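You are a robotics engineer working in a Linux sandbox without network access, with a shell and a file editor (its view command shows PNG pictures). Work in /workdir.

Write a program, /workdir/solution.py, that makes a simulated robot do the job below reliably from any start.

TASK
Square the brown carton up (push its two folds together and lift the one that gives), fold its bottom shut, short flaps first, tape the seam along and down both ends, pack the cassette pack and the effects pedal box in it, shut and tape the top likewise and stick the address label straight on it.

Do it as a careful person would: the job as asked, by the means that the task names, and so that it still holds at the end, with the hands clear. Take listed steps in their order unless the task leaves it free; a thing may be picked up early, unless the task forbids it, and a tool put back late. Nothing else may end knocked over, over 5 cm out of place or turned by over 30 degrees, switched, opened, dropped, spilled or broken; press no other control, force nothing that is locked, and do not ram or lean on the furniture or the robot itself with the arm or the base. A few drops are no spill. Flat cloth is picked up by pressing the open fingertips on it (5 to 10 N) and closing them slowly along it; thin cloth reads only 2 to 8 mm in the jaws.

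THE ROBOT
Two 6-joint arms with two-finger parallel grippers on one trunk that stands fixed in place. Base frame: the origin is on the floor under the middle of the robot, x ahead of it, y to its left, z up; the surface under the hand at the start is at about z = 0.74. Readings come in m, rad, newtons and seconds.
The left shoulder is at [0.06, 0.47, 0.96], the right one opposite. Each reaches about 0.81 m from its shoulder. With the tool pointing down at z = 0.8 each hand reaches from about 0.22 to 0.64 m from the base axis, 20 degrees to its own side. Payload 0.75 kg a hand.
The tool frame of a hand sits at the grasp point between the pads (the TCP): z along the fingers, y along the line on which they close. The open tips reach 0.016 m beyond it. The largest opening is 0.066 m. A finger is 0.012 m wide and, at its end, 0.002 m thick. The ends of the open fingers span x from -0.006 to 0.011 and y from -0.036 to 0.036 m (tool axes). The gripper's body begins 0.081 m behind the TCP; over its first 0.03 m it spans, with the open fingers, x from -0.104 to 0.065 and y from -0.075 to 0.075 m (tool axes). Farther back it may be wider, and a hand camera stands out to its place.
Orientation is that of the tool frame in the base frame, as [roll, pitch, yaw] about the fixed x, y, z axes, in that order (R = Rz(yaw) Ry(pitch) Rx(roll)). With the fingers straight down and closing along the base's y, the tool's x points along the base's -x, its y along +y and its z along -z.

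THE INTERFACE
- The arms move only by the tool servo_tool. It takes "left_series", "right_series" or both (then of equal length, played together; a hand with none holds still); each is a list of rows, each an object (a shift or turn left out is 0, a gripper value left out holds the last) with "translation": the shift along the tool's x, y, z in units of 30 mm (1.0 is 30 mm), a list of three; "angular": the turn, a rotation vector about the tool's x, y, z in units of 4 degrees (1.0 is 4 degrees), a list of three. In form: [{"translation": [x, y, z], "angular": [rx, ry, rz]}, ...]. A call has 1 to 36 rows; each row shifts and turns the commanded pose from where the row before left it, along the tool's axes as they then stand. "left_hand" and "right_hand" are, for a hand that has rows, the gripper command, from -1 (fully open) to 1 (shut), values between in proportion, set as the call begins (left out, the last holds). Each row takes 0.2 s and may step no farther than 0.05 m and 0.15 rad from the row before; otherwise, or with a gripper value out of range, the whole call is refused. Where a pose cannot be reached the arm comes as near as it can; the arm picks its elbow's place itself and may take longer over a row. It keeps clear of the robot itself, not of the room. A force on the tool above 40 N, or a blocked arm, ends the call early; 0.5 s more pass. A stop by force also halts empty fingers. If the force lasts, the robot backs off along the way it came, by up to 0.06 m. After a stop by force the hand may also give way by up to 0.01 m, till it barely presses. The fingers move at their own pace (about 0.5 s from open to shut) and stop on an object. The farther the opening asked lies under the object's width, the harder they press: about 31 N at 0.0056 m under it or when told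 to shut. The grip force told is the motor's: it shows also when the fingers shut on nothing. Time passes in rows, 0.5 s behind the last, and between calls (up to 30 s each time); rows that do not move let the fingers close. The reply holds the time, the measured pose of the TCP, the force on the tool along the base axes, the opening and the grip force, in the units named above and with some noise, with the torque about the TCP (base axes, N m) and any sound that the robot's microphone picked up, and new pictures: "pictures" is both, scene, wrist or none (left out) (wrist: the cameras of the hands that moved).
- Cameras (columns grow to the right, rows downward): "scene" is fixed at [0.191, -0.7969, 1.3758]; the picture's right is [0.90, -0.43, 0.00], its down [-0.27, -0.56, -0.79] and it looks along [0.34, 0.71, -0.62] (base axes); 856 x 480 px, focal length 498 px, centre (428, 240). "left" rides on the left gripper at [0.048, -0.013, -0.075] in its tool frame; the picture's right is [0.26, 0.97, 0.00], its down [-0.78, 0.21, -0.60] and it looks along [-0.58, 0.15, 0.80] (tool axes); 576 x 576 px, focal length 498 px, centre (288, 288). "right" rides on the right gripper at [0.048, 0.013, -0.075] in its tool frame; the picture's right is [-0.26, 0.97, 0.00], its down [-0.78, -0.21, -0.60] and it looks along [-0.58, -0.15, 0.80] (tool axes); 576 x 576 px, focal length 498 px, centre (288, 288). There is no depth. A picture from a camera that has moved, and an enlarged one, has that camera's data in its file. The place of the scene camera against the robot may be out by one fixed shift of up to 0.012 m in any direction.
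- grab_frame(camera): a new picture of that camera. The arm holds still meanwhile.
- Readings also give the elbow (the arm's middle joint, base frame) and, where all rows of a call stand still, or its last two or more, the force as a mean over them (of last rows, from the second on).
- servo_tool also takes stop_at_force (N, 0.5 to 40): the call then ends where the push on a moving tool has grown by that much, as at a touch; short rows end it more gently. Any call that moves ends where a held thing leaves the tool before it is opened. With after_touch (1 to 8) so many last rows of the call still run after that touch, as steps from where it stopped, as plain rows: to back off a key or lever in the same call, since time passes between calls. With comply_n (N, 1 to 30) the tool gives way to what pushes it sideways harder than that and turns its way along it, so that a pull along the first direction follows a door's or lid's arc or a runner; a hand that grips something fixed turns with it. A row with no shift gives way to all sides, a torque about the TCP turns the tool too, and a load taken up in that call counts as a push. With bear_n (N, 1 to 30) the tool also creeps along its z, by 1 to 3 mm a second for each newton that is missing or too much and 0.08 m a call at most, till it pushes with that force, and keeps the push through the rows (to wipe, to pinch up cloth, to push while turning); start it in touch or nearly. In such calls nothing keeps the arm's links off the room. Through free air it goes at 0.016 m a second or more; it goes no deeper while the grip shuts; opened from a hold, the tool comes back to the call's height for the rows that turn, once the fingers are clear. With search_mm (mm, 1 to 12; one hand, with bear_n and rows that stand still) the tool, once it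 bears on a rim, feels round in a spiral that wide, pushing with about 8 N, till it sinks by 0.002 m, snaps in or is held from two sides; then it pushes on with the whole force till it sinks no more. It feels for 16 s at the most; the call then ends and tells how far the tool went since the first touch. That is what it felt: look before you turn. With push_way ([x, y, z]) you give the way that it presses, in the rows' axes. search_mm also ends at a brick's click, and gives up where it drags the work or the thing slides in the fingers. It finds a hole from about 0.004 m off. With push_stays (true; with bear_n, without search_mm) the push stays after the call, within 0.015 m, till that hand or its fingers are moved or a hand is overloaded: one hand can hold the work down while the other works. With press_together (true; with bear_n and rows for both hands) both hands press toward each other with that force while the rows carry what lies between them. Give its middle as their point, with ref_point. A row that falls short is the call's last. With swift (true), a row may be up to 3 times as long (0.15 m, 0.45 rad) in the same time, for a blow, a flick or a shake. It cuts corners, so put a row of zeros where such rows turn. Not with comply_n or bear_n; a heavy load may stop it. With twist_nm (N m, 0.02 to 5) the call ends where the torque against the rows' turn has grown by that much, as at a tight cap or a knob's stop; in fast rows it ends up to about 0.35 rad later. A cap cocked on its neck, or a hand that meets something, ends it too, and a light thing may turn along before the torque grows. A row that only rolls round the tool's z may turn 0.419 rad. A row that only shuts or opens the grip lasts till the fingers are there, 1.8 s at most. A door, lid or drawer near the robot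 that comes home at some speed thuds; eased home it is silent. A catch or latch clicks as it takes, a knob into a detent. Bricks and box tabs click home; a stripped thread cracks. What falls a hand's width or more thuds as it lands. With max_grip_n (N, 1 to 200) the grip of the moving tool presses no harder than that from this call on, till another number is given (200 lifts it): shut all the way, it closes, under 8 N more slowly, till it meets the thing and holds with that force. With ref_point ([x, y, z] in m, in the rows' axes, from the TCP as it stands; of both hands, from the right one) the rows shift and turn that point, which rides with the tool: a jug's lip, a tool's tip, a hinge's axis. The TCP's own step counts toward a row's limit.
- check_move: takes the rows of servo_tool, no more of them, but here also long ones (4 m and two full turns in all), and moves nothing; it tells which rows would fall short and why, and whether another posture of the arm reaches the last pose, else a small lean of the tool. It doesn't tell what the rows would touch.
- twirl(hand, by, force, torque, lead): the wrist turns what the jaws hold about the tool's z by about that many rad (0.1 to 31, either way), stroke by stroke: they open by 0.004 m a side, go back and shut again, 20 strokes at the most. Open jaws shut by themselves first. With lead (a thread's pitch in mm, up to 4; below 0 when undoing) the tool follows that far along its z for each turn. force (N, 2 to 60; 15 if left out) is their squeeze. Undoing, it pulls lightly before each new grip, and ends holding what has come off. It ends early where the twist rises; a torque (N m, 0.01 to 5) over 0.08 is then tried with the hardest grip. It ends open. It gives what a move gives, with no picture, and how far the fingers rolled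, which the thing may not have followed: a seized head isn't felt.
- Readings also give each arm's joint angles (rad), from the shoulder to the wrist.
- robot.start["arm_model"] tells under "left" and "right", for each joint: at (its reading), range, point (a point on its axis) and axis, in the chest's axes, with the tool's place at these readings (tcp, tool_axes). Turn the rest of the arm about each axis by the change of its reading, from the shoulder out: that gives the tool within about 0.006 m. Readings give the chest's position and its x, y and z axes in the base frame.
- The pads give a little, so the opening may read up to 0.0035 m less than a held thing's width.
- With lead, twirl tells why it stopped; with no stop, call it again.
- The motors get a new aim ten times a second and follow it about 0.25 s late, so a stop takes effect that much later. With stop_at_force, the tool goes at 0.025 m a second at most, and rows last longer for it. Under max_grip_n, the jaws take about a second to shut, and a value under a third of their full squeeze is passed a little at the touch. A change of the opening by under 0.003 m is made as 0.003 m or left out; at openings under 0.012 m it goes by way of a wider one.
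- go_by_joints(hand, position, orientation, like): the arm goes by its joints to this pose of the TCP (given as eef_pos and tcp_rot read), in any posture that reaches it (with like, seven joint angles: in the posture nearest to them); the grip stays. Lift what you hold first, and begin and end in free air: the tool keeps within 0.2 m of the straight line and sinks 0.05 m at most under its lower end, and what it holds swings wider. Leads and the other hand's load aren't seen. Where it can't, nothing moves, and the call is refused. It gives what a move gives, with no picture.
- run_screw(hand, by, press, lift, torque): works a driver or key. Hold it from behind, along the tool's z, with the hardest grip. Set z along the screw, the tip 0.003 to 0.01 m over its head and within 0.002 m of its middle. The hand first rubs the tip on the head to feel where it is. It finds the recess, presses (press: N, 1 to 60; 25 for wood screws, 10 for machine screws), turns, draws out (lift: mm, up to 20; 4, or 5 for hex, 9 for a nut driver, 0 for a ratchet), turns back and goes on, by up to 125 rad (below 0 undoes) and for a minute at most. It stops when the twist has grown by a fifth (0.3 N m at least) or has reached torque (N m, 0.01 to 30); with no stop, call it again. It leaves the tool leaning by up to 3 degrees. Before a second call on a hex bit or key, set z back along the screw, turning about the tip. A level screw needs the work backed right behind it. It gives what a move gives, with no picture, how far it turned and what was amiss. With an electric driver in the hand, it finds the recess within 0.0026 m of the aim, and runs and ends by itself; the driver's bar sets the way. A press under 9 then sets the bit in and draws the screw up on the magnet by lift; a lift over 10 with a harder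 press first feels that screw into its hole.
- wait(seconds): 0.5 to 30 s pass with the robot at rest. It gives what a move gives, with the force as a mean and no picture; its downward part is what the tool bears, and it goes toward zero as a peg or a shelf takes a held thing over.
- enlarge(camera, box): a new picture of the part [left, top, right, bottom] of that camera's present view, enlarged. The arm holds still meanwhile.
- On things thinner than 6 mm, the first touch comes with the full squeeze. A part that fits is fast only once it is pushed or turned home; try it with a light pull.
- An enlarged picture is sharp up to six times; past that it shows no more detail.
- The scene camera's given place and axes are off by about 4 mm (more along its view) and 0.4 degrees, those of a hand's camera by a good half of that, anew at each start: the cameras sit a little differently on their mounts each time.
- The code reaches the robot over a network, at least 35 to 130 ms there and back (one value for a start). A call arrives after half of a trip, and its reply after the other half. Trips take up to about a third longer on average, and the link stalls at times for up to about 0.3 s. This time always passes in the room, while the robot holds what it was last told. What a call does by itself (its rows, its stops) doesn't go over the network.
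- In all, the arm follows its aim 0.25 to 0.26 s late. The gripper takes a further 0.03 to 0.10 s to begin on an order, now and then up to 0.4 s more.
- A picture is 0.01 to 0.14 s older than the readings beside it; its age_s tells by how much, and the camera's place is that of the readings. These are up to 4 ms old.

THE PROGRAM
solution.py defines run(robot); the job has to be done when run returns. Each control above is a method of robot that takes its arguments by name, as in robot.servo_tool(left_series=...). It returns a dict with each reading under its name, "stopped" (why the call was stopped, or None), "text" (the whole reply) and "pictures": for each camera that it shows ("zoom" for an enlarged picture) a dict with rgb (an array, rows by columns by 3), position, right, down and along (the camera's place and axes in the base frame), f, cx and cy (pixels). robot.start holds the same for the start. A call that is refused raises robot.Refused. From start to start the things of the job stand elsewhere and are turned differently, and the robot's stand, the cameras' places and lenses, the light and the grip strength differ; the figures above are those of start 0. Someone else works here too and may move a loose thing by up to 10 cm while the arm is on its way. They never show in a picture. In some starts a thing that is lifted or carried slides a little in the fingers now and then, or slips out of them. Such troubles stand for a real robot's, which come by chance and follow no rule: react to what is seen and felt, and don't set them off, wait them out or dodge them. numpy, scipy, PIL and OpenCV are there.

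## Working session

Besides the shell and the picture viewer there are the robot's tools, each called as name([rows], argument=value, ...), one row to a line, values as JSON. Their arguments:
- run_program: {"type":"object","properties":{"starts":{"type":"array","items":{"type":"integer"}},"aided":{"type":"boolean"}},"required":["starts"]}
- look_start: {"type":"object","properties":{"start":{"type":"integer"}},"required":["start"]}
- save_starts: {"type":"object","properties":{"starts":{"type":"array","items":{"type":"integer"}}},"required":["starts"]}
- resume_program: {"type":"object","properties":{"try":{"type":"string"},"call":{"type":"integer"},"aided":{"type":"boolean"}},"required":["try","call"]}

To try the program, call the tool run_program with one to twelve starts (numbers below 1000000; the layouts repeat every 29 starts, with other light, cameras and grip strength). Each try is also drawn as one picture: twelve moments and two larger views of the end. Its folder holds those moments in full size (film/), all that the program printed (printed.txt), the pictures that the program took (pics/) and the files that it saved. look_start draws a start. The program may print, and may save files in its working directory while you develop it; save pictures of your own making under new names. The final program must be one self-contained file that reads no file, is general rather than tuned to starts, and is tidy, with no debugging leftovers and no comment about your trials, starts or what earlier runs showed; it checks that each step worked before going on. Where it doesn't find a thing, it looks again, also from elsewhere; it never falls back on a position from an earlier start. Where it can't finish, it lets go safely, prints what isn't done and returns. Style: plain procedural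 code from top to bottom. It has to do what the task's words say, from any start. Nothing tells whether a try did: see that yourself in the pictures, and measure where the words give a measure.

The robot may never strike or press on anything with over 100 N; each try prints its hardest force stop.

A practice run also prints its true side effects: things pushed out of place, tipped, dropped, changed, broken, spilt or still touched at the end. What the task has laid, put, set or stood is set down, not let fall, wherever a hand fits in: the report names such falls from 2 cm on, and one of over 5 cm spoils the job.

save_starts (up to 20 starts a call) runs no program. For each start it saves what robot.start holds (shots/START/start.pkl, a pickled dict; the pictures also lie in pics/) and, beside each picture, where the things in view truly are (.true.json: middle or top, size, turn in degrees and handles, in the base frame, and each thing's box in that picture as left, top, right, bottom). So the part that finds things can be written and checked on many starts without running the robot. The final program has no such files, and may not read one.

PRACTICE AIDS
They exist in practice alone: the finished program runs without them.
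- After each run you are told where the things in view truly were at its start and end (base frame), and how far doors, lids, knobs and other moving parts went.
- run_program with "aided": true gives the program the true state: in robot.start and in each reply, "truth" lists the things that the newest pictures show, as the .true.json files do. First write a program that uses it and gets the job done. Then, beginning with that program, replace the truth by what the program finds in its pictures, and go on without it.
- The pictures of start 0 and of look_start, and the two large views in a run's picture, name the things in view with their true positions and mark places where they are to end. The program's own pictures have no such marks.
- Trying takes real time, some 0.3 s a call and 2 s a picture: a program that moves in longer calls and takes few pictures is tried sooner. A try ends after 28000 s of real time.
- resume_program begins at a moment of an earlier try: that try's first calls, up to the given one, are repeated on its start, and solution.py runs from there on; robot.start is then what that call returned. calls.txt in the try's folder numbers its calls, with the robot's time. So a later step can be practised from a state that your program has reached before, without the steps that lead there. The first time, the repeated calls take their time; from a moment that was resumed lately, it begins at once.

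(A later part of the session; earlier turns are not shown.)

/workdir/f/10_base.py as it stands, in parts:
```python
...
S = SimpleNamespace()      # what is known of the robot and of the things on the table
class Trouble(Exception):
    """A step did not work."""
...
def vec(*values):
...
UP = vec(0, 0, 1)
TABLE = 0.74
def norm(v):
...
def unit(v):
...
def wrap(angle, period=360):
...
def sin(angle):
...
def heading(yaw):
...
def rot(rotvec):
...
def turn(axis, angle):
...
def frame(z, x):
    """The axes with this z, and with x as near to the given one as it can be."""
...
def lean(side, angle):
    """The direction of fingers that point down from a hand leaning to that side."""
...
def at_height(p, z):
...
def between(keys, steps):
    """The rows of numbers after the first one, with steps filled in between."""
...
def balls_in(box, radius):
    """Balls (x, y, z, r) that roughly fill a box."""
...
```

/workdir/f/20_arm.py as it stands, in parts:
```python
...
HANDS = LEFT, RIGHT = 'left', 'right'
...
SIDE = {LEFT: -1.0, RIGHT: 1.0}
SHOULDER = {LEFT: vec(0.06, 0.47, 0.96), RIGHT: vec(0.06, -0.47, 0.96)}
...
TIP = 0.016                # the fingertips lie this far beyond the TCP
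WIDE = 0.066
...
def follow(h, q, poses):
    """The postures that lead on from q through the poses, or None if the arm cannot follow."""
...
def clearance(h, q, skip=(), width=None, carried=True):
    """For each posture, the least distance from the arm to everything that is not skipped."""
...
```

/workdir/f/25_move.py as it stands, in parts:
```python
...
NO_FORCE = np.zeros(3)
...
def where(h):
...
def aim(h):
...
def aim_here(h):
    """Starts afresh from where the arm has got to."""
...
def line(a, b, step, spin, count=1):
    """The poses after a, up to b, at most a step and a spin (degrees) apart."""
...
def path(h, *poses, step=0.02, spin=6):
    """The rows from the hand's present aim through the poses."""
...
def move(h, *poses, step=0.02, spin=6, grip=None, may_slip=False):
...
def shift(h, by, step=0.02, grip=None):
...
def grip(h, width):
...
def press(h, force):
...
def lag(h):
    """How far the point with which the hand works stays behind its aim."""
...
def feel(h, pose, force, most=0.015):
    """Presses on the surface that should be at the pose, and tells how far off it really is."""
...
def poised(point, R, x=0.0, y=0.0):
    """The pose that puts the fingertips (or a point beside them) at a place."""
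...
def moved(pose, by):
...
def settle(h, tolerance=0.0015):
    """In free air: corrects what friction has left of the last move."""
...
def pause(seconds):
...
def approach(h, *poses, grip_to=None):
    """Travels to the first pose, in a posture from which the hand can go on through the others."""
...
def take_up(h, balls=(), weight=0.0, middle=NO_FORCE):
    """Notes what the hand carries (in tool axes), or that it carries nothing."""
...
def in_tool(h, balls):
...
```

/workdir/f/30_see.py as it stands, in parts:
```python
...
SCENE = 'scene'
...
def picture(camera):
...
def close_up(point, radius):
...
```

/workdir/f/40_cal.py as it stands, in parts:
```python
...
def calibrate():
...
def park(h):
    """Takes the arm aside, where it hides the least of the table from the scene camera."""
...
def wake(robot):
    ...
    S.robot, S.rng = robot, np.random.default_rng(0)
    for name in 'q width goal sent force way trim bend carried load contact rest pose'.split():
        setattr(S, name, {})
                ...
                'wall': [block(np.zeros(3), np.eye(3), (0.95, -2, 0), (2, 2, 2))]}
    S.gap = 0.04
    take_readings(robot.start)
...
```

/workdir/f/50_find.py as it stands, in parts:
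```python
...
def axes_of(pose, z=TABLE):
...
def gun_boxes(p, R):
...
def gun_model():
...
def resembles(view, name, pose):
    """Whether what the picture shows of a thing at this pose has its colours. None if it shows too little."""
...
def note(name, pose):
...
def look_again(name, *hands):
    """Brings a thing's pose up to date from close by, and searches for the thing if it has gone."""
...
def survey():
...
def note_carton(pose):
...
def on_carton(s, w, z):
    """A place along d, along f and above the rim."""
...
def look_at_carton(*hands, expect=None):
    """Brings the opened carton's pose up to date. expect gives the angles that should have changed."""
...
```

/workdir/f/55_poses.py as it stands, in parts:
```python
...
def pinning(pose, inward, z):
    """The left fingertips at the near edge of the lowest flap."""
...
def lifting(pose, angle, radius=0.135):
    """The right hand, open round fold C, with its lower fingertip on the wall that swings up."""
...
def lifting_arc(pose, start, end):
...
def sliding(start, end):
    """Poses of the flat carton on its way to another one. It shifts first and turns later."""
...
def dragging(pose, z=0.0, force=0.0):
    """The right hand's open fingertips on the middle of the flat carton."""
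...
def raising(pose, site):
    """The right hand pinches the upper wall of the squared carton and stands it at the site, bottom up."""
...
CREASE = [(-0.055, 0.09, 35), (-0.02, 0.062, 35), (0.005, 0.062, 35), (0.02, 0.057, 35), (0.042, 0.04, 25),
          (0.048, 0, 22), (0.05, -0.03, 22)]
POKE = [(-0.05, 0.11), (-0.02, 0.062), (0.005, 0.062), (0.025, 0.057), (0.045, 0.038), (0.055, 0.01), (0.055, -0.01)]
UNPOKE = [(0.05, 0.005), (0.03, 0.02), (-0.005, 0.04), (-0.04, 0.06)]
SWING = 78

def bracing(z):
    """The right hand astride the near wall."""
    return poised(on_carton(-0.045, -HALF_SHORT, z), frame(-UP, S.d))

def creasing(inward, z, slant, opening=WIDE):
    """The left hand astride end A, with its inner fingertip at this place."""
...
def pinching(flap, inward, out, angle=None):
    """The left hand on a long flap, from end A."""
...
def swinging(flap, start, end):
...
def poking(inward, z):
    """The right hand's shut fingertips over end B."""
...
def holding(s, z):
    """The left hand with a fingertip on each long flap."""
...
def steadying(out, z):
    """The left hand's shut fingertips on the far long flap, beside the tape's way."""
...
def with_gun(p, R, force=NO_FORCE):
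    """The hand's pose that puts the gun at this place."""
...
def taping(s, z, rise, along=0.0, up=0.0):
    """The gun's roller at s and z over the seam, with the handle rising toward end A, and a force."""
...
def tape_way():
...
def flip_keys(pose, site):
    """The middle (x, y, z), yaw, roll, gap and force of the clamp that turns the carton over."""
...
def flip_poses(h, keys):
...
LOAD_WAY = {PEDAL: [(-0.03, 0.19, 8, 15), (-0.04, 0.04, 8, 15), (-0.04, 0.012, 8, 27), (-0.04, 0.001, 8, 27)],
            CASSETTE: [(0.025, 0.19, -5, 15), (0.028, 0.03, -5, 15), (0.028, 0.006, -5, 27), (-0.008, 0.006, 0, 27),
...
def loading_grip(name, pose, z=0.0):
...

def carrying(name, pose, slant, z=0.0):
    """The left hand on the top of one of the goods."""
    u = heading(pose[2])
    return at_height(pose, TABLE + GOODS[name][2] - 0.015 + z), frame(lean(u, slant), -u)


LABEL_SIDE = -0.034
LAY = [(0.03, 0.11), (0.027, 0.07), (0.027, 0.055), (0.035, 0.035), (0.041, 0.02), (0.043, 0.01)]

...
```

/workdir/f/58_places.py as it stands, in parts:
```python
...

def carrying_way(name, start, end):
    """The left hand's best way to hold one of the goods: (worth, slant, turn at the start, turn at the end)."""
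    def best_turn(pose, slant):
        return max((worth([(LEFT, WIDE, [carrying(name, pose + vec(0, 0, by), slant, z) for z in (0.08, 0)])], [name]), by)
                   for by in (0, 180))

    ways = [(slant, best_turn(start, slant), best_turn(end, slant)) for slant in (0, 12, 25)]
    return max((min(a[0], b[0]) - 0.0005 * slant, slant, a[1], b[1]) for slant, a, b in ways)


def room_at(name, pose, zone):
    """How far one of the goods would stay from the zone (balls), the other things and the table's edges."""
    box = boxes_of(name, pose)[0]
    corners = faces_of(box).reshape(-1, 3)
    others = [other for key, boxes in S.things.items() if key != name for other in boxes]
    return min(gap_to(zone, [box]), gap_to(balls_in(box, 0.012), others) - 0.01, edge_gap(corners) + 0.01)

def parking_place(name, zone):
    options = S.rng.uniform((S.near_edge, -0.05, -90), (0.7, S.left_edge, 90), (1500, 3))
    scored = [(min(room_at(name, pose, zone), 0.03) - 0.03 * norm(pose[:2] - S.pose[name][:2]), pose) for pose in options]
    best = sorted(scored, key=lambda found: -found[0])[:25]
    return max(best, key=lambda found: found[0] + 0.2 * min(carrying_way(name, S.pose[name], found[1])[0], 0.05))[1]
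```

View /workdir/view/a.png

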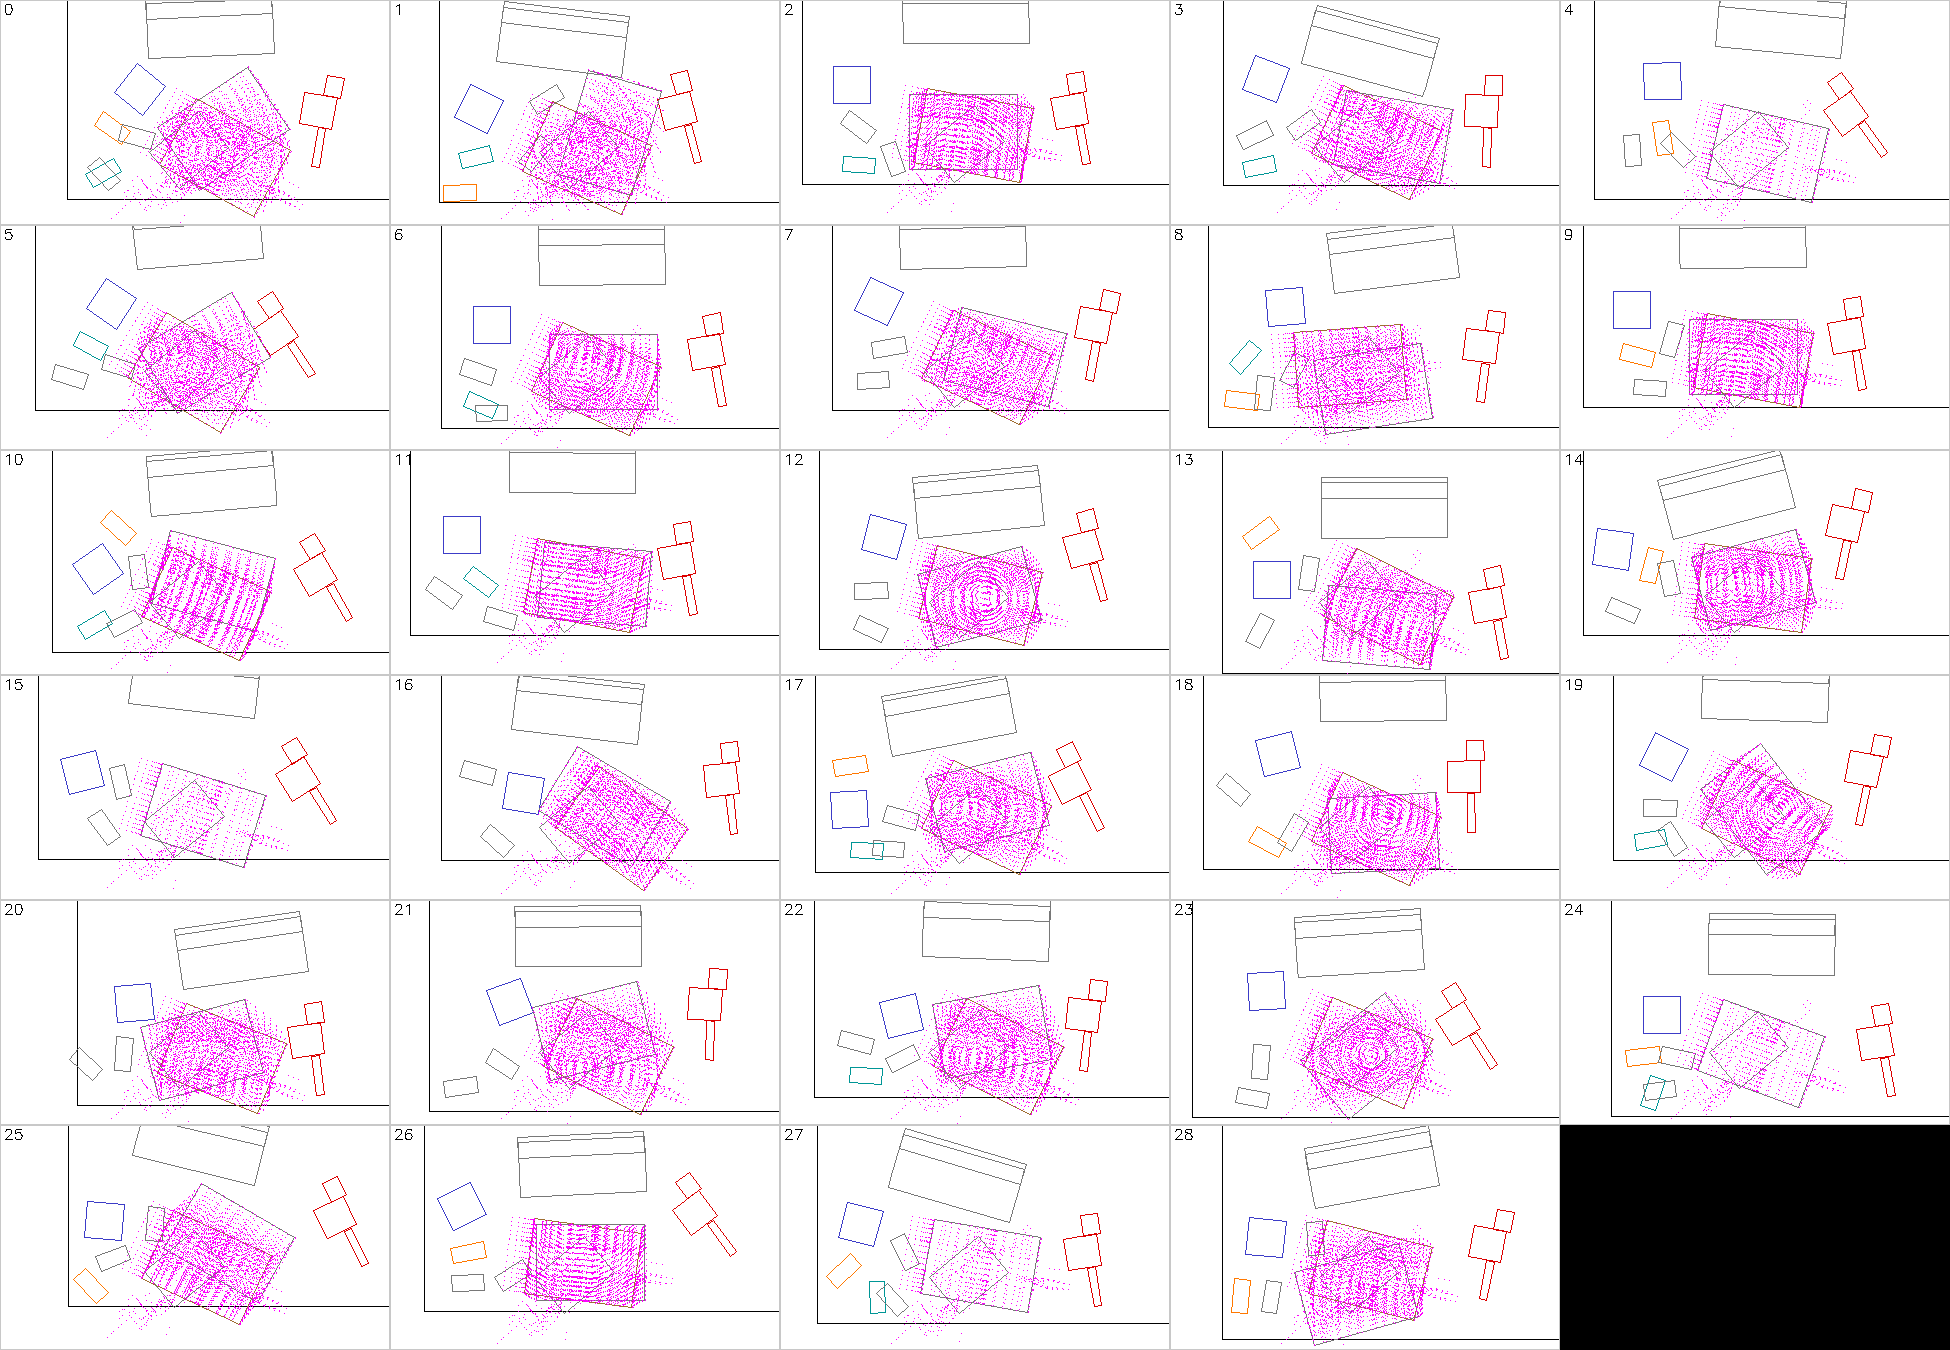

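```bash
cd /workdir; python3 - <<'E'
s=open('f/55_poses.py').read()
i=s.index('def carrying('); j=s.index('LABEL_SIDE =')
s=s[:i]+'''def carrying(name, pose, slant, z=0.0):
    """The left hand on the top of one of the goods, leaning along it. A far lean has the camera below."""
    u = heading(pose[2])
    p = at_height(pose, TABLE + GOODS[name][2] - 0.015 + z) + u * 0.02 * sin(slant)
    return p, frame(lean(u, slant), u * np.sign(slant - 30))


'''+s[j:]
s=s.replace('''    """The right hand astride the near wall."""
    return poised(on_carton(-0.045, -HALF_SHORT, z), frame(-UP, S.d))''','''    """The right hand astride the near wall or, higher up, astride its flap."""
    return poised(on_carton(-0.045, np.clip(z, 0, FLAP) * sin(flap_angle) - HALF_SHORT, z), frame(-UP, S.d))''').replace("def bracing(z):","def bracing(z, flap_angle=0.0):")
open('f/55_poses.py','w').write(s)
s=open('f/58_places.py').read()
i=s.index('def carrying_way'); j=s.index('def room_at')
s=s[:i]+'''def carrying_way(name, start, end):
    """The left hand's best way to move one of the goods: (worth, slant, turn at the start, turn at the end)."""
    best = (-2,)
    for slant in (0, 14, 28, 42, 55):
        for a, b in product((0, 180), repeat=2):
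            keys = ((start, a, 0), (start, a, 0.09), (end, b, 0.09), (end, b, 0))
            poses = [carrying(name, pose + vec(0, 0, by), slant, z) for pose, by, z in keys]
            twist = abs(wrap(end[2] + b - start[2] - a))
            best = max(best, (min(worth([(LEFT, WIDE, poses)], [name]), 0.12) - twist / 5000, slant, a, b))
        if best[0] > 0.06:
            break
    return best


'''+s[j:]
i=s.index('def parking_place')
s=s[:i]+'''def parking_place(name, zone):
    """A place outside the zone to which the left hand can move one of the goods."""
    options = S.rng.uniform((S.near_edge, -0.05, -90), (0.62, S.left_edge, 90), (1500, 3))
    options = options[norm(options[:, :2] - SHOULDER[LEFT][:2]) < 0.6]
    scored = [(min(room_at(name, pose, zone), 0.03) - 0.03 * norm(pose[:2] - S.pose[name][:2]), pose) for pose in options]
    best = sorted(scored, key=lambda found: -found[0])[:20]
    return max(best, key=lambda found: found[0] + 0.2 * min(carrying_way(name, S.pose[name], found[1])[0], 0.06))[1]


def loading_worth(name, pose):
    poses = [loading_grip(name, pose), loading_grip(name, pose, 0.2)]
    return min(worth([(RIGHT, WIDE, poses)], [name]),
               worth([(RIGHT, WIDE, poses + [loading(name, *key) for key in LOAD_WAY[name]])]))


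def handover_place(name):
    """A place to which the left hand can bring one of the goods and from which the right hand can take it."""
    options = S.rng.uniform((S.near_edge, -0.02, -30), (0.55, 0.16, 110), (700, 3))
    options = [pose for pose in options if room_at(name, pose, site_balls(S.pose[CARTON])) > 0.008]
    best = sorted(((min(loading_worth(name, pose), 0.15), pose) for pose in options[:150]), key=lambda found: -found[0])
    return max(((min(value, carrying_way(name, S.pose[name], pose)[0] + 0.05), pose) for value, pose in best[:15]),
               key=lambda found: found[0], default=(-1, None))


def label_skew():
    """The angle at which the left hand best takes the label and lays it on."""
    def skew_worth(skew):
        return min(worth([(LEFT, 0.03, peeling(S.pose[LABEL], skew))], [LABEL]),
                   worth([(LEFT, 0, [laying(*key, skew) for key in LAY])]), 0.12) - abs(skew) / 1000
    return max(range(-45, 46, 15), key=skew_worth)


'''
open('f/58_places.py','w').write(s)
E
cat > f/60_carry.py <<'E'
# ---------------------------------------------------------------- picking up and setting down

WEIGHT = {PEDAL: 2.5, CASSETTE: 2.0, GUN: 2.5}


def has_moved(before, now):
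    return norm((now - before)[:3] * vec(1, 1, 0.002)) > 0.02


def reach_for(h, name, poses_at, opening):
    """Takes the hand to the first of its poses at a thing, and gives them anew after a look from there."""
    before = S.pose[name]
    approach(h, *poses_at(before), grip_to=opening)
    if name == CARTON and len(before) > 3:
        look_at_carton(h)
    else:
        look_again(name, h)
    if has_moved(before, S.pose[name]):
        raise Trouble(f'the {name} is not where it was')
    return poses_at(S.pose[name])


def close_on(h, what, width, tolerance):
    """Shuts the jaws, and opens them again if they have not met a thing of this width."""
    opening = S.width[h]
    grip(h, 0)
    if abs(S.width[h] - width) > tolerance:
        grip(h, opening)
        raise Trouble(f'the {h} hand missed the {what}')


def pick(h, name, pose_at, opening, width, onward=()):
    """Grips a thing. pose_at(pose, z) gives the hand's pose at z over its grip."""
    _, down, *_ = reach_for(h, name, lambda pose: [pose_at(pose, 0.065), pose_at(pose, 0), *onward], opening)
    move(h, moved(down, UP * 0.04))
    settle(h)
    move(h, down, step=0.01)
    close_on(h, name, width, 0.005)
    balls = in_tool(h, np.vstack([balls_in(box, 0.014) for box in S.things.pop(name)]))
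    take_up(h, balls, WEIGHT[name], balls[:, :3].mean(0))
    S.held[h] = name, down, opening


def haul(h, end):
    """Carries a thing over to a pose, as low as is safe."""
    for z in (0.03, 0.06, 0.1, 0.15, 0.2):
        poses = [(at_height(aim(h)[0], end[0][2] + z), aim(h)[1]), moved(end, UP * z)]
        plan = follow(h, S.goal[h], path(h, *poses))
        if plan is not None and clearance(h, plan[len(path(h, poses[0])) - 1:]).min() > 0.012:
            return move(h, *poses)
    shift(h, UP * max(end[0][2] + 0.1 - aim(h)[0][2], 0))
    approach(h, moved(end, UP * 0.1), end)


def set_down(h, end, pose):
    """Sets the held thing down at its new pose, for which the hand has to be at the end pose."""
    haul(h, end)
    move(h, moved(end, UP * 0.015))
    settle(h)
    move(h, moved(end, -UP * 0.002), step=0.005)
    name, _, opening = S.held.pop(h)
    take_up(h)
    note(name, pose)
    move(h, end, end, grip=opening, may_slip=True)
    shift(h, UP * 0.07, step=0.015)
    look_again(name, h)


def carry(name, place):
    """The left hand moves one of the goods to a place."""
    value, slant, a, b = carrying_way(name, S.pose[name], place)
    if value < -0.5:
        raise Trouble(f'the {name} is out of reach')
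    end = carrying(name, place + vec(0, 0, b), slant)
    pick(LEFT, name, lambda pose, z: carrying(name, pose + vec(0, 0, a), slant, z), WIDE, GOODS[name][1] - 0.0015,
         [moved(carrying(name, S.pose[name] + vec(0, 0, a), slant), UP * 0.09), moved(end, UP * 0.09), end])
    set_down(LEFT, end, place)


def make_room(zone):
    """Moves the goods that stand in the zone out of it."""
    for _ in range(4):
        names = [name for name in GOODS if name in S.things and gap_to(zone, S.things[name]) < 0.008]
        if not names:
            break
        places = {name: parking_place(name, zone) for name in names}
        name = max(names, key=lambda n: min(room_at(n, places[n], zone), carrying_way(n, S.pose[n], places[n])[0]))
        if room_at(name, places[name], zone) < gap_to(zone, S.things[name]) + 0.005:
            break
        carry(name, places[name])
    park(LEFT)


def let_go():
    """Ends all pushing, puts back what is still held, and takes both hands away."""
    for h in HANDS:
        aim_here(h)
        play({h: [aim(h)] * 2}, may_slip=True)
    for h in HANDS:
        if h in S.held and S.width[h] > 0.012:
            set_down(h, put_back_pose(h), S.pose[S.held[h][0]])
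        elif h in S.held:
            name = S.held.pop(h)[0]
            note(name, vec(*where(h)[0][:2], S.pose[name][2]))
        take_up(h)
        if clearance(h, S.q[h], ['arm'])[0] < S.gap:
            move(h, aim(h), aim(h), grip=max(S.width[h], 0.02), may_slip=True)
            draw_out(h)
    for h in HANDS:
        park(h)


def put_back_pose(h):
    name, pose, _ = S.held[h]
    return with_gun(*axes_of(S.pose[GUN], GUN_HEIGHT))[:2] if name == GUN else pose


def draw_out(h):
    """Draws the fingers back along their length, or else upward, till they are clear of everything."""
    for _ in range(6):
        p, R = aim(h)
        ways = [way for way in (-R[:, 2], unit(UP - R[:, 2]), UP) if way[2] > -0.05
                and follow(h, S.goal[h], line((p, R), (p + way * 0.035, R), 0.012, 6)) is not None]
        if not ways or clearance(h, S.q[h], ['arm'])[0] > S.gap:
            return
        move(h, (p + ways[0] * 0.035, R), step=0.012, may_slip=True)


def check_table():
    """Looks whether everything on the table is still where it was."""
    for h in HANDS:
        park(h)
    view = picture(SCENE)
    for name in [name for name in (GUN, LABEL, *GOODS) if name in S.things]:
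        if resembles(view, name, S.pose[name]) is False:
            look_again(name)
    if len(S.pose[CARTON]) == 3:
        look_again(CARTON)
    else:
        look_at_carton()


def attempt(step, *details, tries=4):
    """Does a step, and begins it afresh when it has gone wrong."""
    for tried in range(1, tries + 1):
        try:
            if tried > 1:
                let_go()
                check_table()
            return step(*details)
        except Trouble as trouble:
            if tried == tries:
                raise
            print(f'Trying again, since {trouble}.')


E
cat > f/62_square.py <<'E'
# ---------------------------------------------------------------- squaring the carton up

def lay_out():
    """Clears the table's middle, and slides the flat carton to where both hands can open it."""
    for _ in range(3):
        start, place = S.pose[CARTON], squaring_place()
        make_room(np.vstack([swept(squaring_moves(place) + working_moves(S.site)), site_balls(S.site),
                             lying_balls(place, (100, 120, 140)), *(lying_balls(pose, [0]) for pose in sliding(start, place))]))
        if place is start:
            return
        hover, *way = reach_for(RIGHT, CARTON, lambda pose: [dragging(pose, 0.05)[:2], *(
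            dragging(step, 0, 8) for step in sliding(pose, place))], WIDE)
        move(RIGHT, dragging(S.pose[CARTON], 0.012), way[0], step=0.006)
        move(RIGHT, *way[1:], step=0.008, spin=3)
        move(RIGHT, dragging(place), dragging(place, 0.07), step=0.015)
        note(CARTON, place)
        look_again(CARTON, RIGHT)
        if norm((S.pose[CARTON] - place) * vec(1, 1, 0.002)) < 0.008:
            return


def pin_lower_flap():
    """The left fingertips go in between the carton's layers and hold the lower one down."""
    _, table, _ = reach_for(LEFT, CARTON, lambda pose: squaring_moves(pose)[0][2], 0)
    pose = S.pose[CARTON]
    move(LEFT, moved(table, UP * 0.01), step=0.01)
    off = feel(LEFT, table, -UP * 4)
    move(LEFT, moved(pinning(pose, -0.014, 0.009), off), moved(pinning(pose, -0.01, 0.0062), off), step=0.003)
    settle(LEFT, 0.001)
    move(LEFT, moved(pinning(pose, 0.003, 0.0062), off), moved(pinning(pose, 0.009, 0.003), off), step=0.003)
    press(LEFT, -UP * 7)


def opening_angle(expected):
    """How far the lying carton is open, or None if it does not look open."""
    view, spread = close_up(at_height(S.pose[CARTON], TABLE + 0.07), 0.25), vec(0.004, 0.004, 2, 4)
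    guesses = [vec(*S.pose[CARTON][:3], expected + by) for by in (-20, -10, 0, 10, 20) if expected + by > 15]
    pose, _, quality = best_fit([view], lying, guesses, spread, CARTON)
    if quality < GOOD_FIT or pose[3] < 15:
        return None
    note_carton(pose)
    return pose[3]


def lift_fold():
    """The right hand gets under fold C, and pushes it toward fold A and up."""
    pose = S.pose[CARTON]
    start = max(pose[3] - 15, 0) if len(pose) > 3 else 0
    hover, beside = moved(lifting(pose, start, 0.17), UP * 0.05), lifting(pose, start, 0.17)
    if start:
        hover = moved(beside, heading(pose[2]) * 0.05)
    approach(RIGHT, hover, beside, *lifting_arc(pose, start, 145), grip_to=WIDE)
    if start:
        return move(RIGHT, beside, lifting(pose, start), step=0.012)
    look_again(CARTON, RIGHT)
    pose, S.contact[RIGHT] = S.pose[CARTON], vec(0, 0.034, TIP)
    move(RIGHT, moved(lifting(pose, 0, 0.165), UP * 0.01), step=0.01)
    off = feel(RIGHT, lifting(pose, 0, 0.165), -UP * 4)
    move(RIGHT, (*moved(lifting(pose, 0, 0.162), off), -UP), (*moved(lifting(pose, 0, 0.136), off), -UP), step=0.004)
    move(RIGHT, *lifting_arc(pose, 0, 55), step=0.006, may_slip=True)
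    take_up(RIGHT)
    if opening_angle(50) is None:
        move(RIGHT, *lifting_arc(pose, 55, 0), beside, hover, step=0.01, may_slip=True)
        raise Trouble('the carton did not open')


def square_up():
    """Opens the carton, and folds it over so far that it springs back to a right angle."""
    if len(S.pose[CARTON]) == 3:
        lay_out()
        park(RIGHT)
    elif S.pose[CARTON][3] > 88:
        return
    pin_lower_flap()
    lift_fold()
    angle = S.pose[CARTON][3]
    for _ in range(8):
        pose = S.pose[CARTON]
        move(RIGHT, *lifting_arc(pose, angle - 5, S.over_fold), step=0.012, may_slip=True)
        pause(10)
        back = S.over_fold - 72
        move(RIGHT, *lifting_arc(pose, S.over_fold, back), step=0.012, may_slip=True)
        angle = opening_angle(S.over_fold - 48)
        if angle is None:
            raise Trouble('the carton got away from the hands')
        if angle > 88.5:
            break
        S.over_fold = min(S.over_fold + max(0.65 * (90 - angle), 1.2), 150)
    shift(RIGHT, heading(pose[2]) * 0.07 + UP * 0.02)
    move(LEFT, pinning(pose, 0.008, 0.008), pinning(pose, -0.025, 0.035), step=0.008)
    draw_out(LEFT)
    park(LEFT)
    if abs(look_at_carton()[3] - 90) > 6:
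        raise Trouble('the carton does not stay square')


def stand_up():
    """Stands the squared carton on its top flaps."""
    if len(S.pose[CARTON]) > 4:
        return
    poses = reach_for(RIGHT, CARTON, lambda pose: raising(pose, S.site), WIDE * 0.7)
    move(RIGHT, *poses[1:3], step=0.015)
    settle(RIGHT)
    move(RIGHT, poses[3], step=0.008)
    close_on(RIGHT, 'carton', 0.003, 0.0025)
    shear = 90 - S.pose[CARTON][3]
    move(RIGHT, *poses[4:-1], step=0.015, spin=4)
    settle(RIGHT)
    move(RIGHT, poses[-1], step=0.005)
    S.rim = BOTTOM_UP
    note_carton(vec(*S.site, shear, 0, 0, 0, 0))
    grip(RIGHT, 0.033)
    shift(RIGHT, UP * 0.115, step=0.015)
    look_at_carton(RIGHT)


E
cat > f/64_fold.py <<'E'
# ---------------------------------------------------------------- folding the flaps

def pinch_near_wall():
    _, _, down = reach_for(RIGHT, CARTON, lambda pose: [bracing(z, pose[NEAR]) for z in (0.11, 0.07, -0.007)], 0.04)
    move(RIGHT, bracing(0.09, S.pose[CARTON][NEAR]))
    settle(RIGHT)
    move(RIGHT, bracing(0.07, S.pose[CARTON][NEAR]), down, step=0.015)
    close_on(RIGHT, 'carton', 0.003, 0.0025)


def recentre():
    """Slides the open carton back to its site."""
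    pose = S.pose[CARTON].copy()
    by = vec(*(S.site - pose[:3])[:2], wrap(S.site[2] - pose[2]))
    if norm(by * vec(1, 1, 0.002)) < 0.012:
        return
    pinch_near_wall()
    lifted = moved(aim(RIGHT), UP * 0.006)
    pose[:3] += by
    note_carton(pose)
    move(RIGHT, lifted, bracing(-0.001), bracing(-0.007), step=0.005, spin=2)
    grip(RIGHT, 0.04)
    move(RIGHT, bracing(0.11), step=0.015)
    look_at_carton(RIGHT)


def brace():
    """The right hand holds the carton down by its near wall."""
    pinch_near_wall()
    p, R = aim(RIGHT)
    move(RIGHT, (p + S.f * 0.003, turn(S.d, 4.5) @ R, -UP * 10), spin=1.5)


def unbrace():
    move(RIGHT, bracing(-0.007), spin=1.5)
    grip(RIGHT, 0.033)
    move(RIGHT, bracing(0.11))


def fold_end_a():
    """Creases the short flap at end A against its wall, so that it stays down."""
    if S.pose[CARTON][END_A] > 70:
        return
    recentre()
    brace()
    approach(LEFT, *(creasing(*key) for key in CREASE), grip_to=WIDE)
    move(LEFT, creasing(*CREASE[1]))
    settle(LEFT)
    move(LEFT, *(creasing(*key) for key in between(CREASE[1:], 4)))
    for opening in (0.052, 0.04, 0.028, 0.016):
        move(LEFT, creasing(0.93 * opening - 0.002, -0.032, 22, opening), grip=opening)
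    pause(12)
    out = [(0.016, -0.032, 22), (0.045, -0.03, 22), (0.04, 0.03, 25), (0, 0.06, 35), (-0.05, 0.09, 40)]
    move(LEFT, *(creasing(*key, 0.055) for key in between(out, 3)), grip=0.055, may_slip=True)
    if look_at_carton(LEFT, expect={END_A: 95})[END_A] < 70:
        raise Trouble('a short flap does not stay down')


def take_flap(flap):
    """The left hand pinches a long flap."""
    def poses_at(pose):
        return [pinching(flap, -0.05, 0.075), pinching(flap, -0.012, 0.064), *swinging(flap, pose[flap], SWING)]

    _, before, on, *_ = reach_for(LEFT, CARTON, poses_at, 0.04)
    move(LEFT, before)
    settle(LEFT)
    move(LEFT, on, step=0.01)
    close_on(LEFT, 'flap', 0.003, 0.0025)


def swing(flap, start, end):
    move(LEFT, *((*pose, -UP * 6) for pose in swinging(flap, start, end)), spin=4)


def leave_flap(flap):
    pause(8)
    swing(flap, SWING, 48)
    press(LEFT, NO_FORCE)
    move(LEFT, aim(LEFT), aim(LEFT), grip=0.018, may_slip=True)
    shift(LEFT, -aim(LEFT)[1][:, 2] * 0.075, step=0.012)
    if look_at_carton(LEFT, expect={flap: 45, END_B: 50})[flap] < 34:
        raise Trouble('a long flap springs back too far')


def fold_end_b():
    """The right hand holds the short flap at end B down while the left one folds the far flap over it."""
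    if min(S.pose[CARTON][[FAR, END_B]]) > 34:
        return
    take_flap(FAR)
    swing(FAR, S.pose[CARTON][FAR], 0)
    if S.force[RIGHT].any():
        unbrace()
    approach(RIGHT, *(poking(*key) for key in POKE), grip_to=0)
    move(RIGHT, poking(*POKE[1]))
    settle(RIGHT)
    move(RIGHT, *(poking(*key) for key in between(POKE[1:], 4)))
    swing(FAR, 0, 45)
    move(RIGHT, *(poking(*key) for key in between(POKE[-1:] + UNPOKE, 3)))
    shift(RIGHT, -S.d * 0.04 - S.f * 0.05 + UP * 0.04)
    swing(FAR, 45, SWING)
    park(RIGHT)
    leave_flap(FAR)
    if S.pose[CARTON][END_B] < 34:
        raise Trouble('a short flap came up again')


def fold_near_flap():
    take_flap(NEAR)
    swing(NEAR, S.pose[CARTON][NEAR], SWING)
    leave_flap(NEAR)


def hold_shut():
    """The left hand presses both long flaps down."""
    reach_for(LEFT, CARTON, lambda pose: [holding(0.11, 0.1), holding(0.06, 0.065), holding(0.06, 0)], WIDE)
    move(LEFT, holding(0.06, 0.065))
    settle(LEFT)
    move(LEFT, holding(0.06, 0.015), step=0.008)
    move(LEFT, (*holding(0.06, 0), -UP * 10), step=0.004, grip=0.05)
    if lag(LEFT)[2] < -0.008 or min(look_at_carton(expect={NEAR: 90, FAR: 90})[[NEAR, FAR]]) < 80:
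        raise Trouble('the long flaps do not lie flat')
    S.pose[CARTON][4:] = 90
    note_carton(S.pose[CARTON])


def fold_flaps():
    attempt(fold_end_a)
    attempt(fold_end_b)
    attempt(fold_near_flap)


E
cat > f/66_tape.py <<'E'
# ---------------------------------------------------------------- taping

def see_gun():
    """Measures how the gun sits in the right hand."""
    (p, R), (origin, axes), model = where(RIGHT), S.gun, gun_model()

    def seat(x):
        Q = rot(np.radians(x[3:]))
        return Q @ origin + x[:3], Q @ axes

    def shape(x):
        return [p + (seat(x)[0] + part @ seat(x)[1].T) @ R.T for part in model]

    views = [close_up(p + R @ (origin + axes @ ROLL), 0.16), picture(RIGHT)]
    guesses = [vec(0, 0, 0, 0, by, 0) for by in (-16, -8, 0, 8, 16)]
    x, _, quality = best_fit(views, shape, guesses, (0.002, 0.001, 0.002, 1, 4, 1), GUN)
    if quality < GOOD_FIT:
        raise Trouble('the tape gun is not in the hand as it should be')
    S.gun = origin, axes = seat(x)
    take_up(RIGHT, np.vstack([balls_in(box, 0.02) for box in gun_boxes(origin, axes)]), WEIGHT[GUN], origin + axes @ vec(0.04, -0.01, 0))
    S.contact[RIGHT] = origin + axes @ ROLLER


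def roll(*keys, off=NO_FORCE, step=0.005):
    move(RIGHT, *(moved(taping(*key), off) for key in keys), step=step, spin=4)


def take_gun():
    pick(RIGHT, GUN, gun_grip, 0.05, 0.024)
    (p, R), (origin, axes) = where(RIGHT), axes_of(S.pose[GUN], GUN_HEIGHT)
    S.gun = R.T @ (origin - p), R.T @ axes
    shift(RIGHT, UP * 0.12, step=0.012)
    see_gun()


def get_ready_to_tape():
    """The left hand holds the flaps shut, and the right one brings the gun's roller to end B."""
    hold_shut()
    take_gun()
    approach(RIGHT, taping(-0.17, 0.09, 80), *tape_way())
    see_gun()
    roll((-0.17, 0.025, 80), (-0.15, -0.02, 110), (-0.135, -0.05, 125), step=0.01)
    settle(RIGHT)
    see_gun()


def run_tape():
    """Runs the tape up end B, along the seam and down end A, and cuts it."""
    at, r = END + ROLLER_RADIUS, ROLLER_RADIUS
    press(LEFT, -UP * 18)
    roll((-at - 0.008, -0.055, 125))
    wall = feel(RIGHT, taping(-at, -0.055, 125), S.d * 5.5)
    roll((-at, -0.01, 125, 5.5, 1), (-at, -0.01, 125), (-at - 0.003, 0.01, 115), (-END - 0.005, 0.022, 95), (-0.098, 0.02, 80), off=wall)
    top = feel(RIGHT, moved(taping(-0.098, r, 80), wall), -UP * 7)
    roll((-0.05, r, 74, 1, -7), (0.01, r, 70, 1, -7), off=wall + top)

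    move(LEFT, holding(0.06, 0), holding(0.06, 0.008), holding(0.075, 0.02), holding(0.12, 0.03), step=0.006)
    approach(LEFT, steadying(0.045, 0.035), steadying(0, 0.01), steadying(0, 0), grip_to=0)
    move(LEFT, steadying(0, 0.01), step=0.012)
    move(LEFT, steadying(0, 0), (*steadying(0, 0), -UP * 22), step=0.005)

    roll((0.06, r, 56, 1, -9), (0.098, r, 45, 1, -9), (0.098, r, 45), (0.105, 0.024, 42), (END + 0.024, 0.02, 38),
         (at + 0.012, -0.012, 32), off=wall + top)
    wall = top + feel(RIGHT, moved(taping(at, -0.012, 32), top), -S.d * 5.5)
    roll((at, -0.035, 28, -5.5, -1), (at, -0.055, 25, -5.5, -1), (at, -0.055, 35, -4), (at, -0.055, 55, -4),
         (at, -0.055, 55), (at + 0.015, -0.06, 55), (at + 0.025, -0.07, 55), off=wall)

    move(LEFT, steadying(0, 0), steadying(0.01, 0.025), steadying(0.08, 0.09), step=0.01)
    park(LEFT)
    roll((0.16, -0.06, 55), (0.16, 0.1, 55), step=0.02)


def put_gun_back():
    see_gun()
    roll((-0.05, 0.13, 70), step=0.02)
    end = put_back_pose(RIGHT)
    approach(RIGHT, moved(end, UP * 0.12), end)
    see_gun()
    set_down(RIGHT, put_back_pose(RIGHT), S.pose[GUN])


def tape_seam():
    attempt(get_ready_to_tape)
    run_tape()
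    put_gun_back()
    park(RIGHT)
    if min(look_at_carton(expect={NEAR: 90, FAR: 90})[[NEAR, FAR]]) < 80:
        raise Trouble('the tape does not hold the flaps')


E
cat > f/68_pack.py <<'E'
# ---------------------------------------------------------------- turning over and packing

def turn_over():
    """Both hands clamp the carton by its ends and roll it onto its taped bottom."""
    make_room(swept(working_moves(S.site)[:2]))
    pose = look_at_carton()
    keys = flip_keys(pose, S.site)
    for h, above in ((RIGHT, UP * 0.08 - S.f * 0.05), (LEFT, UP * 0.1)):
        poses = [pose_[:2] for pose_ in flip_poses(h, keys)]
        near = moved(poses[0], -SIDE[h] * S.d * 0.018)
        approach(h, moved(near, above), near, *poses, grip_to=WIDE * (h == LEFT))
        move(h, near, step=0.015)
    if has_moved(pose, look_at_carton()):
        raise Trouble('the carton is not where it was')
    keys = flip_keys(S.pose[CARTON], S.site)
    for h in HANDS:
        move(h, flip_poses(h, keys)[0], step=0.01)
        settle(h)
    steps = [4, 4, 6, 6] + [4] * 9 + [16, 4, 4]
    rows = [row for a, b, count in zip(keys, keys[1:], steps) for row in between([a, b], count)]
    play({h: flip_poses(h, rows[:-8]) for h in HANDS})
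    play({h: flip_poses(h, rows[-8:]) for h in HANDS}, may_slip=True)
    S.rim = UPRIGHT
    note_carton(vec(*S.site, 0, 0, 0, 0, 0))
    move(LEFT, moved(aim(LEFT), S.d * 0.02 + UP * 0.05), moved(aim(LEFT), S.d * 0.04 + UP * 0.17))
    shift(RIGHT, -S.f * 0.08 - S.d * 0.02 + UP * 0.2)
    for h in HANDS:
        park(h)
    look_at_carton()


def bring_near(name):
    """The left hand brings one of the goods into the right hand's reach."""
    for _ in range(3):
        if loading_worth(name, S.pose[name]) > 0.03:
            return
        value, place = handover_place(name)
        carry(name, place if value > 0 else parking_place(name, site_balls(S.pose[CARTON])))
        park(LEFT)
    raise Trouble(f'the {name} cannot be brought into reach')


def pack(name):
    """The right hand sets one of the goods on the carton's floor."""
    look_again(name)
    recentre()
    bring_near(name)
    way = [loading(name, *key) for key in LOAD_WAY[name]]
    pick(RIGHT, name, lambda pose, z: loading_grip(name, pose, z), WIDE, GOODS[name][1] - 0.0015,
         [loading_grip(name, S.pose[name], 0.2), *way])
    shift(RIGHT, UP * 0.2)
    look_at_carton()
    way = [loading(name, *key) for key in LOAD_WAY[name]]
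    move(RIGHT, way[0])
    settle(RIGHT)
    move(RIGHT, *way[1:], step=0.008)
    if lag(RIGHT)[2] < -0.01:
        move(RIGHT, *way[::-1], step=0.008)
        raise Trouble(f'the {name} did not go down to the floor')
    del S.held[RIGHT]
    take_up(RIGHT)
    move(RIGHT, way[-1], way[-1], grip=WIDE, may_slip=True)
    move(RIGHT, moved(way[-1], UP * 0.04), moved(way[-1], UP * 0.19 + S.f * 0.005), step=0.012)
    view = picture(RIGHT)
    park(RIGHT)


# ---------------------------------------------------------------- the label

def take_label():
    """The left hand peels the label off its feeder."""
    look_again(LABEL)
    S.skew = label_skew()
    _, before, on, *peel = reach_for(LEFT, LABEL, lambda pose: peeling(pose, S.skew), 0.03)
    move(LEFT, before, step=0.01)
    settle(LEFT)
    move(LEFT, on, step=0.005)
    grip(LEFT, 0)
    move(LEFT, *peel, step=0.005, may_slip=True)
    shift(LEFT, UP * 0.1)


def stick_label():
    """The left hand lays the label on, and the right one presses it down."""
    look_at_carton()
    way = [laying(*key, S.skew) for key in LAY]
    move(LEFT, way[0], spin=4)
    settle(LEFT)
    move(LEFT, *way[1:], step=0.005, may_slip=True)
    approach(RIGHT, dabbing(-0.05, 0.06), dabbing(-0.045, 0), dabbing(0.05, 0), grip_to=0.04)
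    dab(-0.045, False)
    move(LEFT, laying(0.043, 0.016, S.skew), grip=0.012, may_slip=True)
    move(LEFT, laying(0.05, 0.018, S.skew), laying(0.11, 0.018, S.skew), step=0.004, may_slip=True)
    move(LEFT, laying(0.17, 0.08, S.skew), step=0.012)
    park(LEFT)
    for s in (-0.02, 0.005, 0.028, 0.05):
        dab(s)
    move(RIGHT, dabbing(0.05, 0.08))
    park(RIGHT)


def dab(s, lift=True):
    if S.force[RIGHT].any():
        shift(RIGHT, UP * 0.012, step=0.006)
    move(RIGHT, dabbing(s, 0.012), step=0.012)
    move(RIGHT, dabbing(s, 0), (*dabbing(s, 0), -UP * 8), step=0.005)
    if lift:
        move(RIGHT, dabbing(s, 0), dabbing(s, 0.012), step=0.006)


E
cat > f/90_run.py <<'E'
# ---------------------------------------------------------------- the job

def get_to_know_the_table():
    calibrate()
    survey()
    choose_site()


def open_carton():
    attempt(square_up)
    attempt(stand_up)


def shut_and_tape():
    fold_flaps()
    tape_seam()


def pack_goods():
    attempt(turn_over)
    for name in GOODS:
        attempt(pack, name)


def label_carton():
    attempt(take_label)
    stick_label()


def run(robot):
    steps = [('finding the things', get_to_know_the_table), ('squaring the carton up', open_carton),
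             ('shutting and taping the bottom', shut_and_tape), ('packing the goods', pack_goods),
             ('shutting and taping the top', shut_and_tape), ('sticking the label on', label_carton)]
    wake(robot)
    for k, (_, step) in enumerate(steps):
        try:
            step()
        except Trouble as trouble:
            print(f'Stopped, since {trouble}. Not done: {", ".join(name for name, _ in steps[k:])}.')
            let_go()
            return
    print('The carton is packed, taped and labelled.')
E
sed -i "s/carried load contact rest pose'.split/carried load contact rest pose held'.split/; s/^    S.gap = 0.04$/    S.gap, S.over_fold = 0.04, 120/" f/40_cal.py; sed -i "s/contact rest pose'.split/contact rest pose held'.split/" tools/rp.py
cat > x/hooks.py <<'E'
TRACE='''calibrate solve_calibration survey choose_site lay_out carry pin_lower_flap lift_fold square_up stand_up recentre brace fold_end_a fold_end_b fold_near_flap hold_shut take_gun get_ready_to_tape run_tape put_gun_back
turn_over bring_near pack take_label stick_label let_go check_table open_carton shut_and_tape pack_goods label_carton tape_seam look_again look_at_carton locate opening_angle see_gun feel pick set_down'''.split()
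QUIET={'look_again','look_at_carton','opening_angle','see_gun','feel','pick','set_down','solve_calibration'}
_fit=fit
def fit(*a,**k): r=_fit(*a,**k); D.q=r[2]; return r
_bfit=best_fit
def best_fit(*a,**k): r=_bfit(*a,**k); D.q=r[2]; return r
def _cal(r,*a): log('  off',np.degrees(r[0][LEFT]).round(1),np.degrees(r[0][RIGHT]).round(1)); return r
def perr(name):
    t=tpose(name); x=S.pose[name]
    return '?' if t is None else vec((x[0]-t[0])*1000,(x[1]-t[1])*1000,wrap(x[2]-t[2],180 if name in GOODS else 360)).round(1)
def _look(r,name,*a): log('      see',name[:8],S.pose[name],'err',perr(name),f'q{D.q:.2f}'); return r
def tcs():
    t=D.last.get('brown carton'); x=S.pose[CARTON]
    if not t: return '-'
    g=lambda k:round(D.last['brown carton '+k]['now']) if 'brown carton '+k in D.last else None
    end='bottom' if len(x)==4 or S.rim==BOTTOM_UP else 'top'
    c=vec(t['centre'][:2]); k=180 if len(x)>4 else 360
    if len(x)>4: y=heading(x[2]-90)[:2]; e=c-x[:2]; e=e-y*np.sign(e@y)*HALF_SHORT if abs(e@y)>0.04 else e
    else: e=c-x[:2]
    return f"err {(-e*1000).round(0)} {wrap(x[2]-t['yaw'],k):.0f} z{t['centre'][2]} tilt{t['tilt']} lw{g('left wall')} "+(' '.join(f"{w[0]}{g(w+' '+end+' flap')}" for w in ('front','left','back','right')) if len(x)>4 else '')
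def _lc(r,*a,**k): x=S.pose[CARTON]; log('      carton',x[:2],x[2:].round(0),f'q{D.q:.2f}',tcs()); return r
def _oa(r,*a): log('      angle',r and round(r,1),'over',round(S.over_fold,1),f'q{D.q:.2f}',tcs()); return r
def _gun(r):
    t=D.last.get('red tape gun'); p,R=where(RIGHT)
    log('      gun psi',np.degrees(np.arctan2(S.gun[1][2,0],abs(S.gun[1][0,0]))).round(1),(S.contact[RIGHT]*1000).round(),f'q{D.q:.2f}','err',t and ((p+R@S.gun[0]-t['centre'])*1000).round()); return r
def _feel(r,h,*a,**k): log('      feel',h,(r*1000).round(1),'lag',(lag(h)*1000).round(1)); return r
def _site(r): log('      site',S.site,'edges',round(S.near_edge,3),round(S.left_edge,3),*[f'{n[:3]} {perr(n)}' for n in TN]); return r
AFTER.update(solve_calibration=_cal,look_again=_look,look_at_carton=_lc,opening_angle=_oa,see_gun=_gun,feel=_feel,choose_site=_site)
E
./b.py && echo ok; cat tools/dry.py | head -40
```

```text
ok
import os,sys,pickle,base64,numpy as np,tempfile
src=open('/workdir/solution.py').read(); os.chdir(tempfile.mkdtemp())
g={}; exec(src,g); S=g['S']; Rot=g['Rot']
st=pickle.load(open('/workdir/shots/9/start.pkl','rb'))
if g['RESUME']: st.update(pickle.loads(base64.b64decode(g['RESUME']))[1]['rd'])
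class Fake:
    start=st
    class Refused(Exception): pass
    def rep(s):
        r=dict(st); r['text']=''; r['stopped']=None; r['truth']=[t for t in getattr(S,'T',{}).values() if t['name']!='red tape gun' or not getattr(S,'armed',0)]
        for h in ('left','right'):
            p,R=g['fk'](h,S.q[h]-g.get('OFF',{h:0})[h])[:2]; r[h+'_eef_pos']=list(p); r[h+'_tcp_rot']=list(Rot.from_matrix(R).as_euler('xyz'))
            q=(S.q[h]-g.get('OFF',{h:0})[h])*g['A'](g['SIDE'][h],1,1,g['SIDE'][h],1,g['SIDE'][h]); r[h+'_joint angles']=[q[0],q[1],0,*q[2:]]
        r['pictures']={k:v for k,v in st['pictures'].items()}; r['pictures']['zoom']=st['pictures']['scene']
        return r
    def __getattr__(s,n): return lambda **k:s.rep()
sys.path.insert(0,'/workdir/tools'); import coll
W={h:st[h+'_width'] for h in ('left','right')}; worst={}
_play=g['play']
def play(left=None,right=None,lg=None,rg=None,**kw):
    for h,x in (('left',lg),('right',rg)):
        if x is not None: W[h]=max(0.003,(1-x)*0.033)
    q=dict(S.q); P={'left':left or [],'right':right or []}; n=max(map(len,P.values())); rep={}
    for k in sorted({*range(0,n,2),n-1}):
        for h in P:
            if P[h]:
                x=g['nearest'](h,*P[h][min(k,len(P[h])-1)][:2],q[h]); q[h]=q[h] if x is None else x
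        M={h:coll.arm(h,q[h],W[h],g['fk']) for h in P}
        if getattr(S,'g',None) is not None and getattr(S,'armed',0):
            p,R=g['fk']('right',q['right'])[:2]; M['right'].update(coll.gun(p+R@S.g[0],R@S.g[1]))
        D={('L'+a,'R'+b):v for (a,b),v in coll.dist(M['left'],M['right'],0.015).items()}
        if getattr(S,'ang',None):
            C=coll.carton(S.c,S.d,S.ang); C['table']=coll.bx([0.3,-1,0.7],[1,1,0.74])
            for h in P:
                if P[h]: D.update({(h[0].upper()+a,b):v for (a,b),v in coll.dist({k:v for k,v in M[h].items() if k[:2] not in ('f+','f-') or int(k[2])>3},C,0.004).items()})
            for h in P:
                if P[h]: D.update({(h[0].upper()+a[:2]+'tip',b):v for (a,b),v in coll.dist({k:v for k,v in M[h].items() if k[:2] in ('f+','f-') and int(k[2])<=3},{k:v for k,v in C.items() if k[0]=='w'},0.003).items()})
        for key,v in D.items():
            key=tuple(x[:3] if x[1:3] in ('f+','f-') and len(x)==4 else x for x in key); rep[key]=min(rep.get(key,1),v)
    if rep:
```

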